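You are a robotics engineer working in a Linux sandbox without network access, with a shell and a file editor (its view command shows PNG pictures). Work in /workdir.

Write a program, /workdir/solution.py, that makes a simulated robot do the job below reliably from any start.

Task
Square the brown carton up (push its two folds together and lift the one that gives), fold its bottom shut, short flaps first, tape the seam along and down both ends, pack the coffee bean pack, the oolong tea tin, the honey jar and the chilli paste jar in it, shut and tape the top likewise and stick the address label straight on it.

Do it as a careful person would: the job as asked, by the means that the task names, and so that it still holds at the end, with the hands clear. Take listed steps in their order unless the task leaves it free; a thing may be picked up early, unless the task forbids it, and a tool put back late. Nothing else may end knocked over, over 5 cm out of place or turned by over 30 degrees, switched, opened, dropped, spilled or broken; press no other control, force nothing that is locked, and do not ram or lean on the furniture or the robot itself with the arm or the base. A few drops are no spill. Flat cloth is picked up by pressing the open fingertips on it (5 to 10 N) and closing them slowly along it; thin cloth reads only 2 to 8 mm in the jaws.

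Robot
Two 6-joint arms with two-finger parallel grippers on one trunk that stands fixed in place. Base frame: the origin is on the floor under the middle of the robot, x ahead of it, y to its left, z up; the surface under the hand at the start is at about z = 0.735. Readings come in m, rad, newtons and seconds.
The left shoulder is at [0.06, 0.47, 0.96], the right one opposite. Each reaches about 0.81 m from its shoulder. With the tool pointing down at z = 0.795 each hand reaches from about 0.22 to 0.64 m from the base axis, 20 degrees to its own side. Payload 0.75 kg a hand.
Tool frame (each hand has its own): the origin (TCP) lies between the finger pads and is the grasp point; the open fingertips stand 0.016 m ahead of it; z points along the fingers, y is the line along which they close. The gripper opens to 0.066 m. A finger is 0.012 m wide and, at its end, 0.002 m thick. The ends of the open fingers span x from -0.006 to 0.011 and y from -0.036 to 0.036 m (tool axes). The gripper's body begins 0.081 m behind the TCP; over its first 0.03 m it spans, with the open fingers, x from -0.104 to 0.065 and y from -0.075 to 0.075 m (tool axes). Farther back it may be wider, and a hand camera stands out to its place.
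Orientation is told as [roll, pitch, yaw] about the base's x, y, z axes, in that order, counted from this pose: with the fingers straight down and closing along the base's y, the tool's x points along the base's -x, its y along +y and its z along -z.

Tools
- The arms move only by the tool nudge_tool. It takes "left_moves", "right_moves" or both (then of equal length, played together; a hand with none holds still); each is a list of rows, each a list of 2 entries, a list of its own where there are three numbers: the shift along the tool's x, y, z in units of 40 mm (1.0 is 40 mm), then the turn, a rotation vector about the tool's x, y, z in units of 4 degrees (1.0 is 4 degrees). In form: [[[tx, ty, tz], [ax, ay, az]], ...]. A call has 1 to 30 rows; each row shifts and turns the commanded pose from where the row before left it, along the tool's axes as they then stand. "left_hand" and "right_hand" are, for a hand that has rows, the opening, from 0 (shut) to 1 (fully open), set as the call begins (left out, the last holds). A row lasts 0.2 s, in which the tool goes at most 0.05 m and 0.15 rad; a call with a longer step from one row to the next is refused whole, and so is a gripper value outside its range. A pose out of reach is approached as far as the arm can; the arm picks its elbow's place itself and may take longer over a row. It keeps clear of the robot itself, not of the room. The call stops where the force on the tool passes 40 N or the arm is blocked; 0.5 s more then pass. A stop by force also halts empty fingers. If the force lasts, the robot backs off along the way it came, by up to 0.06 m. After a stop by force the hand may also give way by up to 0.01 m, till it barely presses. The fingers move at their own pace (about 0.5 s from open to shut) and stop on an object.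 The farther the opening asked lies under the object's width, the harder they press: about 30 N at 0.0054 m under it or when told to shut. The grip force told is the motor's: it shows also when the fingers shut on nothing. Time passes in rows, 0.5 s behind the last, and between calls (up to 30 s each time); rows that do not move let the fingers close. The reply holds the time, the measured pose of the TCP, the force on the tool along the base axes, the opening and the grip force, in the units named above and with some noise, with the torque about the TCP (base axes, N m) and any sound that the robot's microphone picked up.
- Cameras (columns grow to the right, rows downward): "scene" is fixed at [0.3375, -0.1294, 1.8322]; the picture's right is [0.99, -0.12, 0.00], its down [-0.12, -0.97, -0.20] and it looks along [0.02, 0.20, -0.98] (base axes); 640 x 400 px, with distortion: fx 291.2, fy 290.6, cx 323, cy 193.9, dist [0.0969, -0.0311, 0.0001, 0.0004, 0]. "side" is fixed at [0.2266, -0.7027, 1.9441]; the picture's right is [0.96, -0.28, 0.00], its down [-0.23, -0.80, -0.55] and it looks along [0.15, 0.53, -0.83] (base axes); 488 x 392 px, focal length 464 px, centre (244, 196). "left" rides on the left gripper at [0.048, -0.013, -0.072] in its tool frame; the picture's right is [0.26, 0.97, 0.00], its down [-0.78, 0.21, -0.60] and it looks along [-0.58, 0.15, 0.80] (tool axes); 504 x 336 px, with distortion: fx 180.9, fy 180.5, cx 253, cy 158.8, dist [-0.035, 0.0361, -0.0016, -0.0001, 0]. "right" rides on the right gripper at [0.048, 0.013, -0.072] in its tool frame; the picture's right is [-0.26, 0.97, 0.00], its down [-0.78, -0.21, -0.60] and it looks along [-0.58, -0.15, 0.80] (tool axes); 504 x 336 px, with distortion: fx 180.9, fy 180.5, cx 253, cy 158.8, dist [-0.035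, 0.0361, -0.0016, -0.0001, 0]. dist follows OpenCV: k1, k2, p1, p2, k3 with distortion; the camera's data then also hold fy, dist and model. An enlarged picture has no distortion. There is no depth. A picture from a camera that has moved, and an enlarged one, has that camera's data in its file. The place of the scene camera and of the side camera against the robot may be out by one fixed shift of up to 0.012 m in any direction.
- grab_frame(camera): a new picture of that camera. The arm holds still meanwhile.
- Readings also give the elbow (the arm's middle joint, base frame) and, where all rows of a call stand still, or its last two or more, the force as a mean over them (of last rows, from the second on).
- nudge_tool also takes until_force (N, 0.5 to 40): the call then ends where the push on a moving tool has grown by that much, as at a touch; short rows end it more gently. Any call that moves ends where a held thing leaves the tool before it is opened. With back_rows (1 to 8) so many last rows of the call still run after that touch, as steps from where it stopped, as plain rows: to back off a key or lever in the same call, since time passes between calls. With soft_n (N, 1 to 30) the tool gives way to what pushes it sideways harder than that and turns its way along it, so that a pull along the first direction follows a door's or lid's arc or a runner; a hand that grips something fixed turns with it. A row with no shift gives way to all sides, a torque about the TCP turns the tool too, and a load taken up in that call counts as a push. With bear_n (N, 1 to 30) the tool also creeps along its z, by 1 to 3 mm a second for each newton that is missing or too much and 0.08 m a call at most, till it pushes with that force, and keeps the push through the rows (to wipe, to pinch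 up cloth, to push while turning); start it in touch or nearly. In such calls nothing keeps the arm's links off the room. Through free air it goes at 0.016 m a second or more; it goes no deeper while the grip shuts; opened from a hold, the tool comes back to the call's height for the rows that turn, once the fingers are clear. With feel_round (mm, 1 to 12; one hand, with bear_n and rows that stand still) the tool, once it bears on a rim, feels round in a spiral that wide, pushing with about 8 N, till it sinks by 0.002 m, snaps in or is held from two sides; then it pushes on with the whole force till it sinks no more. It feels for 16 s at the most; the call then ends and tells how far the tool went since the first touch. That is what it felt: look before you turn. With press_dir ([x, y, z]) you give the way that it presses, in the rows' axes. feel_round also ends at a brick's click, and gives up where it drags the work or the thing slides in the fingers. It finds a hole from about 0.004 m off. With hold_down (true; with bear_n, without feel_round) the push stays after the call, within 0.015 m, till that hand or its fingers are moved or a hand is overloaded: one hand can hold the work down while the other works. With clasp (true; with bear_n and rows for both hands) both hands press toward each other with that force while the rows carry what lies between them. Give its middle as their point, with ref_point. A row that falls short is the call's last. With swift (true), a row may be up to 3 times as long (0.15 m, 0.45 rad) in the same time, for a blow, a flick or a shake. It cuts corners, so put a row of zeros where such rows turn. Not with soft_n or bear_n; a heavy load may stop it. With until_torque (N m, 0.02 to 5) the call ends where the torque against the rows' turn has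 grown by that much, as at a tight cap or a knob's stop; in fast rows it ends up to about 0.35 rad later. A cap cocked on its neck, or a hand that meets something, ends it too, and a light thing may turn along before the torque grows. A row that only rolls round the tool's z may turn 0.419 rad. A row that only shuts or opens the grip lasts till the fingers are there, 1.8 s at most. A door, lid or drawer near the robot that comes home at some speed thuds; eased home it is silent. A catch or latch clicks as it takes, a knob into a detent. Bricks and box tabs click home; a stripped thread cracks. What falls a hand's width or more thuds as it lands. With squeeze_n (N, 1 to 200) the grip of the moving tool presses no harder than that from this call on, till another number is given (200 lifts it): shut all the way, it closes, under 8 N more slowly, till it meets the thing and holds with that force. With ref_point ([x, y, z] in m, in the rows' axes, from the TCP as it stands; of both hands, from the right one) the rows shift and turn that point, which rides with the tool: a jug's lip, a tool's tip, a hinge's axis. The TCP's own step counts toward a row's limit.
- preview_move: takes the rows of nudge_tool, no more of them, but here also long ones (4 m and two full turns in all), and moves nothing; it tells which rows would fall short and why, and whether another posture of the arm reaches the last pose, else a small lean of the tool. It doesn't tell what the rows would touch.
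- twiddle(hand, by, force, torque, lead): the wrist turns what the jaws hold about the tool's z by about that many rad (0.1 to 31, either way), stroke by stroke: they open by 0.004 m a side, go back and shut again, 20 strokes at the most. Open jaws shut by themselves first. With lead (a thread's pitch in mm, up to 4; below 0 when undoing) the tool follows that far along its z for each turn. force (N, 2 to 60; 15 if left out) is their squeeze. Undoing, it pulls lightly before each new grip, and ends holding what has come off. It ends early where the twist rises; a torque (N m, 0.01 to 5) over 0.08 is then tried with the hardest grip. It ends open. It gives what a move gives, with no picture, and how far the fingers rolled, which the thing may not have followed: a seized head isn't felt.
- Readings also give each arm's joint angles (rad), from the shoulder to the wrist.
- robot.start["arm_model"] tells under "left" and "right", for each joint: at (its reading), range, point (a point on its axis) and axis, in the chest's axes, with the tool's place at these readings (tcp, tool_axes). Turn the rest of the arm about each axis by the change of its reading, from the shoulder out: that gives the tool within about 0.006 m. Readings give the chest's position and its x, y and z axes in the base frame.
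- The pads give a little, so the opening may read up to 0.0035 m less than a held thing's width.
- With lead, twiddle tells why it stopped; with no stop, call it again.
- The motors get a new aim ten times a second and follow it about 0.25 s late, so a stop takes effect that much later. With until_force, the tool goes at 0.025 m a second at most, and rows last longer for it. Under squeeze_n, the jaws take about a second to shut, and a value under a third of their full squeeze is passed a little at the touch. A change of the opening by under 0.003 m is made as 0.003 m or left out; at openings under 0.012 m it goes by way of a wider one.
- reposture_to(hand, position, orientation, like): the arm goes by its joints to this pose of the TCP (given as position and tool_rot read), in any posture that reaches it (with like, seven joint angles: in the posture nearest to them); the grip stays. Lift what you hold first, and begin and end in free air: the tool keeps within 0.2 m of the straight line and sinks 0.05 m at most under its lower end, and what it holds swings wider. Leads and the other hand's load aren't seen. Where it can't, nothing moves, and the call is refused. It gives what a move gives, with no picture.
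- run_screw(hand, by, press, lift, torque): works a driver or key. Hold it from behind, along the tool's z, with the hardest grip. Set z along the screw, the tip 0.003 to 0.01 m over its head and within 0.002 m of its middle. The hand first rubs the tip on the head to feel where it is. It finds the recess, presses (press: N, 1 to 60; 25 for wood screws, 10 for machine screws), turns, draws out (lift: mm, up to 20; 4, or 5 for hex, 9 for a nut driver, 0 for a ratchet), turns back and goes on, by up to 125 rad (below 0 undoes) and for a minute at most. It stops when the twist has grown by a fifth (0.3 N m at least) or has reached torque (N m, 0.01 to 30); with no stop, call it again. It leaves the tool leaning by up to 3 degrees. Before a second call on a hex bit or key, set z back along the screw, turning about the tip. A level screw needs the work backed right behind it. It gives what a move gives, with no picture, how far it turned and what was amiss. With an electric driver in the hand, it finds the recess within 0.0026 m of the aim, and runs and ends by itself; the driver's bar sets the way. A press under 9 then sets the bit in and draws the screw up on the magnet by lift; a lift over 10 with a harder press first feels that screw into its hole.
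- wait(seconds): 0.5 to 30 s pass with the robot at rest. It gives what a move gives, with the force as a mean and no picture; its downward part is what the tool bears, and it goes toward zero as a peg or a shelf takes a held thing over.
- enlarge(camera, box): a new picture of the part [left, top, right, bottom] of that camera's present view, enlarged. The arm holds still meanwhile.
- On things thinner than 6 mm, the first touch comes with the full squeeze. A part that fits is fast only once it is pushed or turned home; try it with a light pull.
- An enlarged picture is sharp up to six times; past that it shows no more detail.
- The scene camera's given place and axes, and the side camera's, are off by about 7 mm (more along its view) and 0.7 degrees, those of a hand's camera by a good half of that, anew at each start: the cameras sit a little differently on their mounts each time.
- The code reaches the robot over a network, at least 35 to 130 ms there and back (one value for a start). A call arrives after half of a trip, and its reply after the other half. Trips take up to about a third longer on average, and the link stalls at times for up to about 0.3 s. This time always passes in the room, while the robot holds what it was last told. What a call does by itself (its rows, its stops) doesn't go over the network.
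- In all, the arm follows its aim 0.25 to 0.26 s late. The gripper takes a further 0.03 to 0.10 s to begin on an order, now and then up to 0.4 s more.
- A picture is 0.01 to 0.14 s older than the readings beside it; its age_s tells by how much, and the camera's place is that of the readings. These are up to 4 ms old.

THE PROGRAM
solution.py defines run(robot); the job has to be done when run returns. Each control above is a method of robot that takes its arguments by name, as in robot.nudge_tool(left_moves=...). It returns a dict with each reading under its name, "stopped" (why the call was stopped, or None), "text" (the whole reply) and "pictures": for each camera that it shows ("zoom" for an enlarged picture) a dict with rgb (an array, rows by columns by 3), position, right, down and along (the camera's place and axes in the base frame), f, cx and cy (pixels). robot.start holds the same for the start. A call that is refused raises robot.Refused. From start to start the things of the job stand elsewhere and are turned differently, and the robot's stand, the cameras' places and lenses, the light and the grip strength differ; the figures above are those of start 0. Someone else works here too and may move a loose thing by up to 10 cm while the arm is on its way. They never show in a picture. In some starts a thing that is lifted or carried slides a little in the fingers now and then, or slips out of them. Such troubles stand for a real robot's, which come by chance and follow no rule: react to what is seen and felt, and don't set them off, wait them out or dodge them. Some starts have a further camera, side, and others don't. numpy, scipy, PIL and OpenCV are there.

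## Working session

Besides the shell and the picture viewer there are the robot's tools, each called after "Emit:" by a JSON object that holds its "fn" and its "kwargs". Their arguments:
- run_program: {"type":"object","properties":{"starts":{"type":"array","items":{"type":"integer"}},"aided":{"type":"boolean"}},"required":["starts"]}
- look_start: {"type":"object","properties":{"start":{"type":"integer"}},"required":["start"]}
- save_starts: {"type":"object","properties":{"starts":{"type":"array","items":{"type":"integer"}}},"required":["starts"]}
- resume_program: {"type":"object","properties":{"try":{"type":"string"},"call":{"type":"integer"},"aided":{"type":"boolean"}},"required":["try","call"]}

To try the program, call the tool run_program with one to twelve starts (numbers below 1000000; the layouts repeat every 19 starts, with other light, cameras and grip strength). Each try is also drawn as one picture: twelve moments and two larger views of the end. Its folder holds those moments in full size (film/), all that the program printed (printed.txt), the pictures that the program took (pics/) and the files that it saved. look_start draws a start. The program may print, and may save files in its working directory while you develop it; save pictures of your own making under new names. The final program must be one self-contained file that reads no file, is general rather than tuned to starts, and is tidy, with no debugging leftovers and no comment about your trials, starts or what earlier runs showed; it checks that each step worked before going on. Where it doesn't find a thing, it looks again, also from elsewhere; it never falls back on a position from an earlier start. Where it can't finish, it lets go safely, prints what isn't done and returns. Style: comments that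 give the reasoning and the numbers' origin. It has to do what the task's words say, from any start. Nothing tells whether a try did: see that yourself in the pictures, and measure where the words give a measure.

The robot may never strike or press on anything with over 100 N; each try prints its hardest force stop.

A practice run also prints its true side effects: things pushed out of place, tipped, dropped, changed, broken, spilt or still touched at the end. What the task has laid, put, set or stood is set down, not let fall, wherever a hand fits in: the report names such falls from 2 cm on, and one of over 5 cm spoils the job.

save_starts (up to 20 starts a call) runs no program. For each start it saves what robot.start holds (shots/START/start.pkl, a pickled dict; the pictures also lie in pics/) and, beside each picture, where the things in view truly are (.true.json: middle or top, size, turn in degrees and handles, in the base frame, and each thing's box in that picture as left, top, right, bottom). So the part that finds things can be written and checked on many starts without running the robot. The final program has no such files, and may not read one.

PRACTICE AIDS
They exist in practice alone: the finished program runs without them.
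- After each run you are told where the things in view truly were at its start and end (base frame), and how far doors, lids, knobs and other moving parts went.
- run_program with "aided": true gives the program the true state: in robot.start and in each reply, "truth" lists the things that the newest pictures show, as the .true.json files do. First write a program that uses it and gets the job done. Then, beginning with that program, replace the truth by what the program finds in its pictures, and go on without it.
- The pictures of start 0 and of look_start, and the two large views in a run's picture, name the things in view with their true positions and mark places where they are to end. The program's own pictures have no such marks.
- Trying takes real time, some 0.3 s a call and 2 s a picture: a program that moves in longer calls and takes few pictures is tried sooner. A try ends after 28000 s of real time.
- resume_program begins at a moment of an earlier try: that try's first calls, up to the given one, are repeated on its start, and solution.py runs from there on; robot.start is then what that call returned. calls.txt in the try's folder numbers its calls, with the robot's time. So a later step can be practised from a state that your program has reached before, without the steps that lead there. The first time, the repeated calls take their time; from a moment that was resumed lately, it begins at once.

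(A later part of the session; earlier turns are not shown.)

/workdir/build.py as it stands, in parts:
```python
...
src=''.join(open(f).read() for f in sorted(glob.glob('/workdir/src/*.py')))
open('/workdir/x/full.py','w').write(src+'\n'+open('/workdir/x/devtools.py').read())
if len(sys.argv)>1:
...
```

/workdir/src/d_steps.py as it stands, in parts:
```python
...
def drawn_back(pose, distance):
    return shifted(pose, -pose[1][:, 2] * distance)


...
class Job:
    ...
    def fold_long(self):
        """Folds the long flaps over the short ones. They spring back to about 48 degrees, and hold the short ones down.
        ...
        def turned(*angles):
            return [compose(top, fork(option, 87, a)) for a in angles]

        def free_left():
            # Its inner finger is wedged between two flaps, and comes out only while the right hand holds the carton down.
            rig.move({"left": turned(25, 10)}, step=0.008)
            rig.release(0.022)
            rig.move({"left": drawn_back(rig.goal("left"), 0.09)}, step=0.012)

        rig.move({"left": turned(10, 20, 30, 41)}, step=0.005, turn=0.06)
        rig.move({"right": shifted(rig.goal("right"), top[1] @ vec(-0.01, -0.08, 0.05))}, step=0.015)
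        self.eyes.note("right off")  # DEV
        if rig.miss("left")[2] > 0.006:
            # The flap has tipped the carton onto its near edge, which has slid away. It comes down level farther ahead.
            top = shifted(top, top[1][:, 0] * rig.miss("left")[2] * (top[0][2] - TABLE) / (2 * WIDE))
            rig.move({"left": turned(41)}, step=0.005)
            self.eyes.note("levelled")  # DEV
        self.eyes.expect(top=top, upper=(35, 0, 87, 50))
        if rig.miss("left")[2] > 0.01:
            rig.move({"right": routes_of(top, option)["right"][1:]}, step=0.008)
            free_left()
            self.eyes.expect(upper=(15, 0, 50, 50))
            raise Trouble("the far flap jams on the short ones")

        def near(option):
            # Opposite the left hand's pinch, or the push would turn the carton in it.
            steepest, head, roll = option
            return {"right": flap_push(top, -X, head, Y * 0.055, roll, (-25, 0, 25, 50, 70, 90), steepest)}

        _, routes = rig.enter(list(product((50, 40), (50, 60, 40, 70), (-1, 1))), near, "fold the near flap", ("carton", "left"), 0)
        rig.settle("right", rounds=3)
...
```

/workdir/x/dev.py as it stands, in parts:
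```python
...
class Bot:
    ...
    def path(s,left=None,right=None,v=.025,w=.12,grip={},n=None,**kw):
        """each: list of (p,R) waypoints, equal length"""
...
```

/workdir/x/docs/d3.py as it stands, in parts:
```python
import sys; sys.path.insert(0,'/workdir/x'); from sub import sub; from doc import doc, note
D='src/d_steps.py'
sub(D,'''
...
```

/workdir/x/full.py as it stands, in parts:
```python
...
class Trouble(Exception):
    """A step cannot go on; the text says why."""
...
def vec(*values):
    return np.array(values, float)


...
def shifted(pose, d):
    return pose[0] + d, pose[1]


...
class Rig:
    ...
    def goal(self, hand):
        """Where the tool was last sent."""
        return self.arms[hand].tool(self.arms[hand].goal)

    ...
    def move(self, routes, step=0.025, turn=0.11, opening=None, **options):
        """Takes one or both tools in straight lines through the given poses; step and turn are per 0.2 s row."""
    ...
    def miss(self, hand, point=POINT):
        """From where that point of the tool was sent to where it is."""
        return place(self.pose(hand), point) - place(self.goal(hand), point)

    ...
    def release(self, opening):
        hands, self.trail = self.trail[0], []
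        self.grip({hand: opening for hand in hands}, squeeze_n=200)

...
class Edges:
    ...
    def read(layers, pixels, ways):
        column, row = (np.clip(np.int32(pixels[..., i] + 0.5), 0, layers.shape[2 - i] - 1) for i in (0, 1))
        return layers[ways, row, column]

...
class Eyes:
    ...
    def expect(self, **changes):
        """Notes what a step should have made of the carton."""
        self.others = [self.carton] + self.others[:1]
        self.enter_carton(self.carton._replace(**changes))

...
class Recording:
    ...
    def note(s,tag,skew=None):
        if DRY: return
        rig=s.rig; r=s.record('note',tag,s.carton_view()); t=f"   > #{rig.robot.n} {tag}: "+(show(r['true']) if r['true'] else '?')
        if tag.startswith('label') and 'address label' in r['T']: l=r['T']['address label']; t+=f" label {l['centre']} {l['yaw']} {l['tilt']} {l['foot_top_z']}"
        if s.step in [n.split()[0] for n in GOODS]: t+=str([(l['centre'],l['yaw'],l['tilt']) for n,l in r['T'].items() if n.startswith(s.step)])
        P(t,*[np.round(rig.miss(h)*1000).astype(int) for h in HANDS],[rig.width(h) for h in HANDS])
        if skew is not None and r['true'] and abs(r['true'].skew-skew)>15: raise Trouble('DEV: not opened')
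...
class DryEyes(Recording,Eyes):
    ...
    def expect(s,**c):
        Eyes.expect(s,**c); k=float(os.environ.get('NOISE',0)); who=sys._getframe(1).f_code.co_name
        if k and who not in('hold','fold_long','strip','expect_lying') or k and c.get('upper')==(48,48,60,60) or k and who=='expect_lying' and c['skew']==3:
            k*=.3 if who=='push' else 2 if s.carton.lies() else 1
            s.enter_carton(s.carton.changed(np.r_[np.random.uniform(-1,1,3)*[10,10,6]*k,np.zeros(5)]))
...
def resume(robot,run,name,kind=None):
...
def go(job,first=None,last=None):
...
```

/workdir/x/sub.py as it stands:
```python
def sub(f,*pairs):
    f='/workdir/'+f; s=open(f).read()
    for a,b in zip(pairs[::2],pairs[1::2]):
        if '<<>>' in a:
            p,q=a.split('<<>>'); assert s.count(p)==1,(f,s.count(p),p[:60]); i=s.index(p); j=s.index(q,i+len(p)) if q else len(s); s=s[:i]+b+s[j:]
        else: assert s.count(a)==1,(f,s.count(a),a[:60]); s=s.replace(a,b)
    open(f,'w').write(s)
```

```bash
cd /workdir && r=$(ls -d runs/1*_start78 | tail -1); cut -c1-200 $r/log.txt | sed 's/  */ /g; s/low \[[^]]*\]//' | awk '/^ >/{printf "%s",$0;next}1'
```

```text
 CARTON #261 [0.33] [ 0.399 -0.013 0.912] yaw 0.4 tilt 0 skew -1 up [ 0 -1 47 44]  err [-1 0 0 0 0 -1 2 -1]
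 CHOICE take the far flap 1.0 (39, 1)
 LOOK still carton 0.33 0.33 0 0.0
 > #270 shut: [ 0.395 -0.011 0.912] yaw -0.4 tilt 0 skew 3 up [ 0 -1 82 96]  [ 0 -2 6] [-2 2 1] [0.0025, 0.0] T [-0.07, 0.03, -0.08] [-1. 2. 8.] tip [74. 74. 1.]
 > #272 14: [ 0.396 -0.011 0.913] yaw 0.4 tilt 0 skew 3 up [11 -1 84 96]  [-1 -2 -1] [-2 3 1] [0.0027, 0.0] T [-0.24, 0.48, -0.14] [ 4. -3. -1.] tip [75. 76. 2.]
 > #274 28: [ 0.397 -0.011 0.913] yaw 0.0 tilt 1 skew 3 up [24 -1 87 97]  [ 0 -2 1] [-2 3 0] [0.003, 0.0] T [-0.24, 0.6, -0.23] [ 4. -1. -1.] tip [75. 75. 3.]
 > #276 41: [ 0.396 -0.012 0.914] yaw -0.3 tilt 1 skew 3 up [38 -1 89 99]  [ 0 -4 3] [-2 2 0] [0.0032, 0.0] T [0.18, 0.55, -0.1] [ 3. -3. 1.] tip [75. 74. 6.]
 > #280 open 39 0.035 -0.008: [ 0.392 -0.013 0.912] yaw 2.8 tilt 0 skew 3 up [ -1 -1 77 100]  [ 2 -1 8] [-3 1 -3] [0.0256, 0.0] T [0.07, 0.17, -0.18] [-0. 3. 8.] tip [79. 76. 3.]
 > #282 shut: [ 0.403 -0.013 0.912] yaw 2.5 tilt 0 skew 3 up [ 0 -1 77 100]  [ 2 -1 7] [-3 1 -3] [0.0025, 0.0] T [0.13, 0.05, 0.12] [-1. 2. 10.] tip [79. 76. 2.]
 > #284 14: [ 0.4 -0.014 0.913] yaw 2.4 tilt 0 skew 3 up [ 11 -1 80 100]  [ 0 -2 1] [-3 2 -3] [0.0025, 0.0] T [0.0, 0.28, 0.23] [ 5. -4. 0.] tip [76. 76. 4.]
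 > #286 28: [ 0.399 -0.014 0.913] yaw 1.7 tilt 0 skew 3 up [ 24 -1 84 100]  [-1 -3 3] [-3 2 -3] [0.0025, 0.0] T [-0.37, 0.41, -0.09] [ 4. -2. -1.] tip [75. 74. 5.]
 > #288 41: [ 0.399 -0.014 0.914] yaw 1.5 tilt 1 skew 3 up [ 36 -1 87 101]  [ 0 -3 4] [-3 1 -3] [0.0029, 0.0] T [0.47, 0.74, -0.27] [ 3. -2. 1.] tip [75. 74. 6.]
 > #292 open 42 0.045 -0.004: [ 0.389 -0.02 0.912] yaw 1.4 tilt 0 skew 3 up [ -2 0 75 103]  [1 1 4] [-4 1 -4] [0.0253, 0.0] T [-0.06, 0.16, -0.23] [-2. 3. 7.] tip [77. 68. 3.]
 > #294 shut: [ 0.398 -0.021 0.913] yaw 0.7 tilt 0 skew 3 up [ 0 0 76 102]  [ 0 -1 3] [-4 1 -5] [0.0024, 0.0] T [0.18, 0.11, -0.05] [1. 3. 7.] tip [77. 67. 3.]
 > #296 14: [ 0.398 -0.021 0.914] yaw 0.8 tilt 1 skew 3 up [ 10 -1 79 102]  [-1 -1 2] [-4 1 -5] [0.0025, 0.0] T [-0.22, 0.36, -0.13] [ 5. -1. -0.] tip [75. 67. 5.]
 > #298 28: [ 0.397 -0.022 0.913] yaw -0.0 tilt 1 skew 3 up [ 24 -1 83 102]  [ 0 -2 3] [-4 1 -5] [0.0025, 0.0] T [0.28, 0.45, -0.01] [ 4. -4. 0.] tip [75. 65. 5.]
 > #300 41: [ 0.403 -0.02 0.914] yaw 1.7 tilt 1 skew 3 up [ 32 -4 86 102]  [5 2 4] [-4 1 -5] [0.0037, 0.0] T [0.11, 0.76, -0.16] [ 5. -0. 1.] tip [79. 69. 7.]
 > #304 open 42 0.035 -0.008: [ 0.396 -0.016 0.913] yaw 5.2 tilt 0 skew 3 up [ -5 0 71 103]  [3 0 9] [-4 1 -5] [0.0255, 0.0] T [0.09, 0.26, -0.19] [-1. 2. 9.] tip [80. 77. 4.]
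 > #306 shut: [ 0.405 -0.015 0.912] yaw 4.2 tilt 0 skew 3 up [ -2 -1 72 103]  [2 0 8] [-4 1 -6] [0.003, 0.0] T [-0.22, 0.24, 0.02] [-2. 3. 10.] tip [79. 77. 3.]
 > #308 14: [ 0.402 -0.016 0.914] yaw 4.1 tilt 1 skew 3 up [ 4 -1 75 103]  [-1 -1 4] [-4 1 -5] [0.0037, 0.0] T [1.02, 1.05, -0.26] [ 4. -2. 4.] tip [75. 76. 7.]
 > #310 28: [ 0.401 -0.017 0.913] yaw 3.0 tilt 0 skew 3 up [ 24 -1 82 103]  [ 0 -3 2] [-4 1 -6] [0.003, 0.0] T [0.03, 0.42, 0.05] [ 4. -4. -0.] tip [75. 74. 5.]
 > #312 41: [ 0.401 -0.017 0.913] yaw 2.4 tilt 0 skew 2 up [ 38 -1 85 103]  [ 1 -4 2] [-4 1 -6] [0.0029, 0.0] T [-0.28, 0.33, -0.12] [ 4. -2. -1.] tip [76. 73. 4.]
```

```bash
cd /workdir && python3 - <<'E'
import sys; sys.path.insert(0,'/workdir/x')
from sub import sub
sub('src/d_steps.py','''        def free_left():<<>>            raise Trouble("the far flap jams on the short ones")
''','''        rig.move({"left": turned(10, 20, 30, 41)}, step=0.005, turn=0.06)
        if rig.miss("left")[2] > 0.012:         # a jam tips the carton, and that lifts the hand; else it is up to 6 mm high
            self.eyes.note("jam")  # DEV
            # The inner finger is wedged between two flaps. It comes out level, while the right hand holds the carton.
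            rig.move({"left": turned(20, 0)}, step=0.005, turn=0.06)
            self.eyes.note("turned back")  # DEV
            rig.release(0.012)
            rig.move({"left": shifted(rig.goal("left"), top[1] @ vec(0, 0.07, 0.015)),
                      "right": shifted(rig.goal("right"), -Z * 0.005)}, step=0.008)
            raise Trouble("the far flap jams on the short ones")
        rig.move({"right": shifted(rig.goal("right"), top[1] @ vec(-0.01, -0.08, 0.05))}, step=0.015)
        self.eyes.expect(upper=(35, 0, 87, 50))
        self.eyes.note("right off")  # DEV
''',
'''        free_left()
''','''        rig.move({"left": turned(25, 10)}, step=0.008)
        rig.release(0.022)
        rig.move({"left": drawn_back(rig.goal("left"), 0.09)}, step=0.012)
''')
E
grep -n "def turned" -A48 src/d_steps.py | cut -c1-150; cat > e2.py <<'E'
def run(robot):
    job=resume(robot,'107_start78','short1'); rig=job.rig; eyes=job.eyes; rig.reading=robot.start
    G=job.fold_long.__globals__; real=G['aimed']
    def fake(h,d,r):
        return real(h,45,-1) if sys._getframe(1).f_code.co_name=='fork' and not job.again else real(h,d,r)
    G['aimed']=fake
    eyes.stage=lambda name:None
    go(job,'long1','long1')
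E
./build.py e2.py
```

```text
548:        def turned(*angles):
549-            return [compose(top, fork(option, 87, a)) for a in angles]
550-
551-        rig.move({"left": turned(10, 20, 30, 41)}, step=0.005, turn=0.06)
552-        if rig.miss("left")[2] > 0.012:         # a jam tips the carton, and that lifts the hand; else it is up to 6 mm high
553-            self.eyes.note("jam")  # DEV
554-            # The inner finger is wedged between two flaps. It comes out level, while the right hand holds the carton.
555-            rig.move({"left": turned(20, 0)}, step=0.005, turn=0.06)
556-            self.eyes.note("turned back")  # DEV
557-            rig.release(0.012)
558-            rig.move({"left": shifted(rig.goal("left"), top[1] @ vec(0, 0.07, 0.015)),
559-                      "right": shifted(rig.goal("right"), -Z * 0.005)}, step=0.008)
560-            raise Trouble("the far flap jams on the short ones")
561-        rig.move({"right": shifted(rig.goal("right"), top[1] @ vec(-0.01, -0.08, 0.05))}, step=0.015)
562-        self.eyes.expect(upper=(35, 0, 87, 50))
563-        self.eyes.note("right off")  # DEV
564-            raise Trouble("the far flap jams on the short ones")
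565-
566-        def near(option):
567-            # Opposite the left hand's pinch, or the push would turn the carton in it.
568-            steepest, head, roll = option
569-            return {"right": flap_push(top, -X, head, Y * 0.055, roll, (-25, 0, 25, 50, 70, 90), steepest)}
570-
571-        _, routes = rig.enter(list(product((50, 40), (50, 60, 40, 70), (-1, 1))), near, "fold the near flap", ("carton", "left"), 0)
572-        rig.settle("right", rounds=3)
573-        self.play(routes, 1, step=0.008)
574-        rig.move({"right": shifted(rig.goal("right"), -Z * 0.02)}, step=0.008)
575-        self.eyes.note("near shut")  # DEV
576-        jams = over_top("right") > 0.015
577-        rig.move({"left": turned(25, 10)}, step=0.008)
578-        rig.release(0.022)
579-        rig.move({"left": drawn_back(rig.goal("left"), 0.09)}, step=0.012)
580-        if jams:
581-            self.eyes.expect(upper=(15, 18, 60, 60))
582-            raise Trouble("the near flap jams on the short ones")
583-        self.eyes.expect(upper=(15, 90, 90, 90))
584-
585-        def far(option):
586-            return {"left": flap_push(top, X, option[0], Y * 0.088, option[1], (-22, 0, 25, 50, 70, 90, 100))}
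587-
588-        _, pushed = rig.enter([(head, roll) for head in (-110, -100, -90, -80) for roll in (-1, 1)], far, "fold the far flap", ("carton", "right")
589-        rig.settle("left", rounds=3)
590-        self.play(pushed, 1, step=0.008)
591-        self.eyes.note("far shut")  # DEV
592-        rig.move({"right": routes["right"][:2:-1], "left": pushed["left"][5:2:-1]}, step=0.012)
593-        rig.move({hand: shifted(rig.goal(hand), Z * 0.05 + Y * side * 0.05) for hand, side in SIDE.items()})
594-        self.eyes.expect(upper=(46, 50, 80, 80))
595-        self.eyes.others = [self.eyes.carton._replace(upper=(15, 15, 80, 80))]
596-
```

Emit:
{"fn": "resume_program", "kwargs": {"try": "107_start78", "call": 260, "aided": true}}

```text
start 78: the program crashed; ended at 482 s after 0 calls; force stops 0; side effects: none; picture: runs/114_start78/film.png
truly, at the start (base frame, m): brown carton middle [0.421, 0.072, 0.737], turned -95.0 degrees; coffee bean pack middle [0.436, 0.263, 0.779], turned 171.0 degrees; brown carton inside top [0.377, 0.076, 0.813], turned -95.0 degrees; oolong tea tin middle [0.347, 0.278, 0.776], turned 171.0 degrees; honey jar middle [0.451, 0.352, 0.771], turned 171.0 degrees; chilli paste jar middle [0.362, 0.367, 0.765], turned 171.0 degrees; address label middle [0.444, -0.406, 0.81], turned -90.0 degrees; brown carton back bottom flap middle [0.319, -0.069, 0.746], turned to 0.0 degrees (shut 90.0, open 0.0); brown carton back wall middle [0.408, -0.077, 0.746], turned to 178.0 degrees (shut 90.0, open 0.0); brown carton front bottom flap middle [0.333, 0.08, 0.737], turned to 0.0 degrees (shut 90.0, open 0.0); brown carton left bottom flap middle [0.34, 0.115, 0.743], turned to 0.0 degrees (shut 90.0, open 0.0); brown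 carton left wall middle [0.425, 0.107, 0.743], turned to 2.0 degrees (shut 90.0, open 0.0); brown carton back top flap middle [0.496, -0.086, 0.746], turned to 0.0 degrees (shut 90.0, open 0.0); brown carton front top flap middle [0.51, 0.064, 0.737], turned to 0.0 degrees (shut 90.0, open 0.0); brown carton left top flap middle [0.509, 0.099, 0.743], turned to 0.0 degrees (shut 90.0, open 0.0); red tape gun middle [0.455, -0.261, 0.764], turned 1.0 degrees
truly, at the end (base frame, m): brown carton middle [0.328, -0.016, 0.861], turned -90.0 degrees; coffee bean pack middle [0.436, 0.265, 0.779], turned 171.0 degrees; brown carton inside top [0.405, -0.016, 0.906], turned -90.0 degrees; oolong tea tin middle [0.347, 0.28, 0.776], turned 171.0 degrees; honey jar middle [0.451, 0.354, 0.771], turned 171.0 degrees; chilli paste jar middle [0.362, 0.369, 0.765], turned 171.0 degrees; address label middle [0.444, -0.406, 0.81], turned -90.0 degrees; brown carton right bottom flap middle [0.404, -0.1, 0.935], turned to 44.8 degrees (shut 90.0, open 0.0); brown carton left bottom flap middle [0.405, 0.069, 0.935], turned to 45.3 degrees (shut 90.0, open 0.0); brown carton front bottom flap middle [0.328, -0.016, 0.95], turned to 0.2 degrees (shut 90.0, open 0.0); brown carton back bottom flap middle [0.482, -0.015, 0.95], turned to 0.2 degrees (shut 90.0, open 0.0); brown carton right wall middle [0.405, -0.127, 0.861], turned to 90.6 degrees (shut 90.0, open 0.0); brown carton left wall middle [0.405, 0.097, 0.861], turned to 90.6 degrees (shut 90.0, open 0.0); brown carton back wall middle [0.482, -0.015, 0.861], turned to 89.4 degrees (shut 90.0, open 0.0); brown carton right top flap middle [0.405, -0.127, 0.777], turned to 0.3 degrees (shut 90.0, open 0.0); brown carton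 left top flap middle [0.405, 0.097, 0.777], turned to -0.4 degrees (shut 90.0, open 0.0)
truly, parts that move: brown carton back bottom flap turns from 90 (shut) to 0 (open) degrees: 0 at the start, 0 to 0.2 on the way, 0.2 at the end; brown carton back wall turns from 90 (shut) to 0 (open) degrees: 178 at the start, 89.4 to 178 on the way, 89.4 at the end; brown carton front bottom flap turns from 90 (shut) to 0 (open) degrees: 0 at the start, 0 to 0.2 on the way, 0.2 at the end; brown carton left bottom flap turns from 90 (shut) to 0 (open) degrees: 0 at the start, 0 to 45.3 on the way, 45.3 at the end; brown carton left wall turns from 90 (shut) to 0 (open) degrees: 2 at the start, 2 to 90.6 on the way, 90.6 at the end; brown carton back top flap turns from 90 (shut) to 0 (open) degrees: 0 at the start, 0 to 0 on the way, 0 at the end; brown carton front top flap turns from 90 (shut) to 0 (open) degrees: 0 at the start, 0 to 0 on the way, 0 at the end; brown carton left top flap turns from 90 (shut) to 0 (open) degrees: 0 at the start, -0.4 to 0 on the way, -0.4 at the end
Traceback (most recent call last):
  File "solution.py", line 2, in <module>
    from full import *
  File "/workdir/x/full.py", line 2215
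    raise Trouble("the far flap jams on the short ones")
IndentationError: unexpected indent
```

```bash
cd /workdir && r=$(ls -d runs/1*_start78 | tail -1); cut -c1-200 $r/log.txt | sed 's/  */ /g' | head -50
```

```text
cut: runs/114_start78/log.txt: No such file or directory
```

```bash
cd /workdir; sed -n 505,600p src/d_steps.py; cat e2.py
```

```text
        self.play(routes, 1, 6, step=0.01)
        self.play(routes, 6, step=0.015)
        self.eyes.expect(upper=(*self.eyes.carton.upper[:2], 46, 46))

    def fold_long(self):
        """Folds the long flaps over the short ones. They spring back to about 48 degrees, and hold the short ones down.

        A long flap jams on short ones that stand higher than 86 degrees, and there is no third hand. So the right hand
        holds the right short flap down. The left takes the far flap between its fingers, the inner one holding the left
        short flap down, and turns it in to 41 degrees, where its edge keeps both short flaps down. The freed right hand
        folds the near flap and holds the carton by it, while the left lets go and pushes the far flap down."""
        rig = self.rig

        def fork(option, short, long=0):
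            # The fingers widen toward the camera, so that has to be up, or the inner one would jam on the end wall's edge.
            return with_flap(X, long, posed(aimed(-90, option[0], 1), POINT, on_flap(Y, short, 0.035, 0.006) + X * WIDE))

        def routes_of(top, option):
            # The right hand keeps 30 mm to the near side, out of the far flap's way, and square to the carton: turned,
            # it would come down on the near flap's corner.
            right = [tip_at(top, aimed(90, 45, option[1]), on_flap(-Y, a, 0.05, 0.006) - X * 0.028) for a in (-10, 36, 66, 92)]
            left = [shifted(fork(option, -10), Y * 0.03)] + [fork(option, *angles) for angles in ((30,), (60,), (87,), (87, 41))]
            routes = {"left": [compose(top, pose) for pose in left], "right": right}
            for hand, side in SIDE.items():
                routes[hand][3] = rig.pressing(hand, routes[hand][3], top[1] @ vec(0, -2 * side, -3))
            return routes

        def over_top(hand):
            return place(rig.pose(hand), POINT)[2] - top[0][2]

        if not self.in_place():
            self.shove()
        if self.again and max(self.seen().upper[:2]) > 12:      # an earlier try has left a long flap leaning inward
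            self.bend_long(max(self.seen().upper[:2]), -12)
        top, option, routes = self.begin("carton", list(product((45, 42, 39), (1, -1))), routes_of, "take the far flap", 0.025)
        rig.grip({"right": 0}, rows=1)
        self.play(routes, 1, 4, step=0.008)
        for _ in range(2):
            if over_top("right") > 0.001:
                rig.move({"right": shifted(rig.goal("right"), -Z * min(over_top("right") + 0.001, 0.007))}, step=0.004)
        rig.take(["left"], CARD)
        self.eyes.note("forked")  # DEV

        def turned(*angles):
            return [compose(top, fork(option, 87, a)) for a in angles]

        rig.move({"left": turned(10, 20, 30, 41)}, step=0.005, turn=0.06)
        if rig.miss("left")[2] > 0.012:         # a jam tips the carton, and that lifts the hand; else it is up to 6 mm high
            self.eyes.note("jam")  # DEV
            # The inner finger is wedged between two flaps. It comes out level, while the right hand holds the carton.
            rig.move({"left": turned(20, 0)}, step=0.005, turn=0.06)
            self.eyes.note("turned back")  # DEV
            rig.release(0.012)
            rig.move({"left": shifted(rig.goal("left"), top[1] @ vec(0, 0.07, 0.015)),
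                      "right": shifted(rig.goal("right"), -Z * 0.005)}, step=0.008)
            raise Trouble("the far flap jams on the short ones")
        rig.move({"right": shifted(rig.goal("right"), top[1] @ vec(-0.01, -0.08, 0.05))}, step=0.015)
        self.eyes.expect(upper=(35, 0, 87, 50))
        self.eyes.note("right off")  # DEV
            raise Trouble("the far flap jams on the short ones")

        def near(option):
            # Opposite the left hand's pinch, or the push would turn the carton in it.
            steepest, head, roll = option
            return {"right": flap_push(top, -X, head, Y * 0.055, roll, (-25, 0, 25, 50, 70, 90), steepest)}

        _, routes = rig.enter(list(product((50, 40), (50, 60, 40, 70), (-1, 1))), near, "fold the near flap", ("carton", "left"), 0)
        rig.settle("right", rounds=3)
        self.play(routes, 1, step=0.008)
        rig.move({"right": shifted(rig.goal("right"), -Z * 0.02)}, step=0.008)
        self.eyes.note("near shut")  # DEV
        jams = over_top("right") > 0.015
        rig.move({"left": turned(25, 10)}, step=0.008)
        rig.release(0.022)
        rig.move({"left": drawn_back(rig.goal("left"), 0.09)}, step=0.012)
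        if jams:
            self.eyes.expect(upper=(15, 18, 60, 60))
            raise Trouble("the near flap jams on the short ones")
        self.eyes.expect(upper=(15, 90, 90, 90))

        def far(option):
            return {"left": flap_push(top, X, option[0], Y * 0.088, option[1], (-22, 0, 25, 50, 70, 90, 100))}

        _, pushed = rig.enter([(head, roll) for head in (-110, -100, -90, -80) for roll in (-1, 1)], far, "fold the far flap", ("carton", "right"), 0)
        rig.settle("left", rounds=3)
        self.play(pushed, 1, step=0.008)
        self.eyes.note("far shut")  # DEV
        rig.move({"right": routes["right"][:2:-1], "left": pushed["left"][5:2:-1]}, step=0.012)
        rig.move({hand: shifted(rig.goal(hand), Z * 0.05 + Y * side * 0.05) for hand, side in SIDE.items()})
        self.eyes.expect(upper=(46, 50, 80, 80))
        self.eyes.others = [self.eyes.carton._replace(upper=(15, 15, 80, 80))]

    def bend_long(self, start, end):
        """Two fingertips push the long flaps from the angle `start` to `end`; the pushes cancel, so the carton stays."""
        sense = np.sign(start - end)

def run(robot):
    job=resume(robot,'107_start78','short1'); rig=job.rig; eyes=job.eyes; rig.reading=robot.start
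    G=job.fold_long.__globals__; real=G['aimed']
    def fake(h,d,r):
        return real(h,45,-1) if sys._getframe(1).f_code.co_name=='fork' and not job.again else real(h,d,r)
    G['aimed']=fake
    eyes.stage=lambda name:None
    go(job,'long1','long1')
```

```bash
cd /workdir; python3 - <<'E'
s=open('src/d_steps.py').read()
old='''        self.eyes.note("right off")  # DEV
            raise Trouble("the far flap jams on the short ones")
'''
assert old in s
s=s.replace(old,'''        self.eyes.note("right off")  # DEV
''')
open('src/d_steps.py','w').write(s)
E
./build.py e2.py; python3 -m py_compile x/full.py solution.py && echo ok; grep -n "CK " runs/107_start78/log.txt | head -8
```

```text
ok
3:   STOCK carton 0.94 [ 0.4037 -0.0026  0.74  ] -5.3
4:   STOCK gun 0.78 [ 0.476  -0.2442  0.764 ] 1.6
5:   STOCK label 0.9 [ 0.431  -0.3985  0.81  ] 0.7
6:   STOCK coffee bean pack 0.69 [0.424 0.258 0.74 ] 171.0
7:   STOCK oolong tea tin 0.48 [0.339 0.272 0.74 ] 0.0
8:   STOCK honey jar 0.87 [0.437 0.344 0.74 ] 0.0
9:   STOCK chilli paste jar 0.86 [0.352 0.359 0.74 ] 0.0
14:   STOCK carton 0.98 [ 0.4088 -0.0007  0.74  ] -4.7
```

Emit:
{"fn": "resume_program", "kwargs": {"try": "107_start78", "call": 260, "aided": true}}

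```text
start 78: the program ran to its end; ended at 581 s after 52 calls; force stops 0; side effects: none; picture: runs/115_start78/film.png
truly, at the start (base frame, m): brown carton middle [0.421, 0.072, 0.737], turned -95.0 degrees; coffee bean pack middle [0.436, 0.263, 0.779], turned 171.0 degrees; brown carton inside top [0.377, 0.076, 0.813], turned -95.0 degrees; oolong tea tin middle [0.347, 0.278, 0.776], turned 171.0 degrees; honey jar middle [0.451, 0.352, 0.771], turned 171.0 degrees; chilli paste jar middle [0.362, 0.367, 0.765], turned 171.0 degrees; address label middle [0.444, -0.406, 0.81], turned -90.0 degrees; brown carton back bottom flap middle [0.319, -0.069, 0.746], turned to 0.0 degrees (shut 90.0, open 0.0); brown carton back wall middle [0.408, -0.077, 0.746], turned to 178.0 degrees (shut 90.0, open 0.0); brown carton front bottom flap middle [0.333, 0.08, 0.737], turned to 0.0 degrees (shut 90.0, open 0.0); brown carton left bottom flap middle [0.34, 0.115, 0.743], turned to 0.0 degrees (shut 90.0, open 0.0); brown carton left wall middle [0.425, 0.107, 0.743], turned to 2.0 degrees (shut 90.0, open 0.0); brown carton back top flap middle [0.496, -0.086, 0.746], turned to 0.0 degrees (shut 90.0, open 0.0); brown carton front top flap middle [0.51, 0.064, 0.737], turned to 0.0 degrees (shut 90.0, open 0.0); brown carton left top flap middle [0.509, 0.099, 0.743], turned to 0.0 degrees (shut 90.0, open 0.0); red tape gun middle [0.455, -0.261, 0.764], turned 1.0 degrees
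truly, at the end (base frame, m): brown carton middle [0.263, 0.667, 0.014], turned 32.0 degrees; coffee bean pack middle [0.436, 0.265, 0.779], turned 171.0 degrees; oolong tea tin middle [0.347, 0.28, 0.776], turned 171.0 degrees; honey jar middle [0.451, 0.354, 0.771], turned 171.0 degrees; chilli paste jar middle [0.362, 0.369, 0.765], turned 171.0 degrees; address label middle [0.444, -0.406, 0.81], turned -90.0 degrees; red tape gun middle [0.455, -0.261, 0.764], turned 1.0 degrees
truly, parts that move: brown carton back bottom flap turns from 90 (shut) to 0 (open) degrees: 0 at the start, -9 to 14.6 on the way, 7.6 at the end; brown carton back wall turns from 90 (shut) to 0 (open) degrees: 178 at the start, 88.2 to 178 on the way, 88.2 at the end; brown carton front bottom flap turns from 90 (shut) to 0 (open) degrees: 0 at the start, -3.6 to 0.2 on the way, -1.3 at the end; brown carton left bottom flap turns from 90 (shut) to 0 (open) degrees: 0 at the start, 0 to 91.7 on the way, 83.1 at the end; brown carton left wall turns from 90 (shut) to 0 (open) degrees: 2 at the start, 2 to 91.7 on the way, 91.7 at the end; brown carton back top flap turns from 90 (shut) to 0 (open) degrees: 0 at the start, -0.7 to 6.4 on the way, 1.2 at the end; brown carton front top flap turns from 90 (shut) to 0 (open) degrees: 0 at the start, -67.1 to 1.4 on the way, -31.8 at the end; brown carton left top flap turns from 90 (shut) to 0 (open) degrees: 0 at the start, -16.8 to 0 on the way, -15.4 at the end
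While trying to long1: the far flap jams on the short ones
While trying to long1: the left arm has met something
While trying to long1: a thing has slipped out of the fingers
While trying to long1: the carton is not to be found
While trying to long1: the carton is not to be found
```

```bash
cd /workdir; cut -c1-220 runs/115_start78/log.txt | head -120; ls runs/115_start78/pics | head -50
```

```text
STEP long1
   CARTON #261  [0.33] [ 0.399 -0.013  0.912] yaw 0.4 tilt 0 skew -1 up [ 0 -1 47 44] low [0 0 0 0] err [-1  0  0  0  0 -1  2  0]
   CHOICE take the far flap 1.0 (45, 1)
   LOOK still carton 0.33 0.33 0 0.0
   > #273 forked: [ 0.396 -0.011  0.912] yaw 0.2 tilt 0 skew 3 up [ 0  0 83 95] low [0 0 0 0] [ 1 -2  8] [2 1 2] [0.0024, 0.0]
   > #275 jam: [ 0.414 -0.022  0.923] yaw 5.8 tilt 23 skew 3 up [15  0 87 95] low [  0 -67   0   0] [ 2 -4 32] [ 2  0 -3] [0.0034, 0.0]
   > #277 turned back: [ 0.416 -0.018  0.914] yaw 6.7 tilt 13 skew 2 up [-8 -4 80 92] low [  0 -55   0   0] [ 7 -1 15] [ 3 -1 -3] [0.0037, 0.0]
   !! MISHAP long1 the far flap jams on the short ones
   > #280 mishap: [0.408 0.043 0.911] yaw 12.1 tilt 4 skew 2 up [-9 -2 77 74] low [  0   0 -17 -21] [-4 -4 -8] [1 4 5] [0.0118, 0.0]
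   CHOICE park 1.0 0.8
#285 t=528.3 l [0.434 0.683 1.433] e[ 38 -91   1] r[ -4.6  -2.7 -17.3] F[-1.6 -5.9 -3.1] w0.0163 17.9 q[-0.23 -0.34  1.54 -1.27  0.07  0.96]
   !! ['park', 'travel', 'swing'] ['stopped (left hand): the arm was blocked; the commanded pose is now the measured one', 'reposture']
   !! MISHAP long1 the left arm has met something
   > #286 mishap: [0.55 0.52 1.49] yaw -88.1 tilt 47 skew -2 up [-1  8 57 83] low [-32   1   0 -15] [0 0 0] [ 0 -2 -1] [0.0163, 0.0]
   CHOICE park 1.0 0.8
#288 t=532.9 l [0.14 0.7  1.12] e[122 -34 128] r[ 30.2 -31.9  -9.8] F[ 0.1 -0.6 -0.5] w0.0103 0.1 q[-0.88 -0.6   1.65  0.16  1.28 -0.22]
   !! ['let_go', 'park', 'travel'] ['heard: thud, thud', 'stopped in row 11 (left hand): the held thing left the tool; the commanded pose is now the measured one']
   !! MISHAP long1 a thing has slipped out of the fingers
   > #289 mishap: ? [0 0 0] [ 1 -2 -1] [0.0103, 0.0]
   CHOICE park 1.0 0.8
   CHOICE park 1.0 0.8
   CARTON #293 WIDE [0.13] [0.476 0.1   0.912] yaw -0.1 tilt 0 skew -6 up [ 0 14  1 44] low [0 0 0 0] no truth
   CHOICE look 1.0 (70, -1)
   CARTON #296 WIDE [0.12] [ 0.521 -0.018  0.912] yaw -10.2 tilt 0 skew 16 up [ 1  1 54 46] low [0 0 0 0] no truth
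   CHOICE look 1.0 (70, -1)
   CARTON #299 WIDE [0.12] [0.345 0.043 0.912] yaw 1.3 tilt 0 skew 1 up [ 1  0 68  5] low [0 0 0 0] no truth
   !! MISHAP long1 the carton is not to be found
   > #300 mishap: ? [-1 -1 -1] [ 2  4 -8] [0.0103, 0.0]
   CHOICE park 1.0 0.8
   CHOICE park 1.0 0.8
   CARTON #304 WIDE [0.14] [0.476 0.1   0.912] yaw -0.2 tilt 0 skew -6 up [ 0 14 13 43] low [0 0 0 0] no truth
   CHOICE look 1.0 (70, -1)
   CARTON #307 WIDE [0.08] [ 0.401 -0.158  0.912] yaw -45.1 tilt 0 skew -4 up [-7 -5 41 -7] low [0 0 0 0] no truth
   CHOICE look 1.0 (70, -1)
   CARTON #310 WIDE [0.12] [ 0.507 -0.012  0.912] yaw 2.7 tilt 0 skew -2 up [ 4 -5 51  2] low [0 0 0 0] no truth
   !! MISHAP long1 the carton is not to be found
   > #311 mishap: ? [-2 -2 -1] [ 4  5 -7] [0.0103, 0.0]
TROUBLE long1 could not long1
   > #312 trouble: ? [-2 -2 -1] [ 4  5 -7] [0.0103, 0.0]
301_zoom.json
301_zoom.png
302_zoom.json
302_zoom.png
309_zoom.json
309_zoom.png
314_zoom.json
314_zoom.png
317_zoom.json
317_zoom.png
319_zoom.json
319_zoom.png
322_zoom.json
322_zoom.png
328_zoom.json
328_zoom.png
331_zoom.json
331_zoom.png
336_zoom.json
336_zoom.png
339_left.json
339_left.png
342_right.json
342_right.png
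343_zoom.json
343_zoom.png
348_zoom.json
348_zoom.png
351_left.json
351_left.png
354_right.json
354_right.png
355_zoom.json
355_zoom.png
356_zoom.json
356_zoom.png
```

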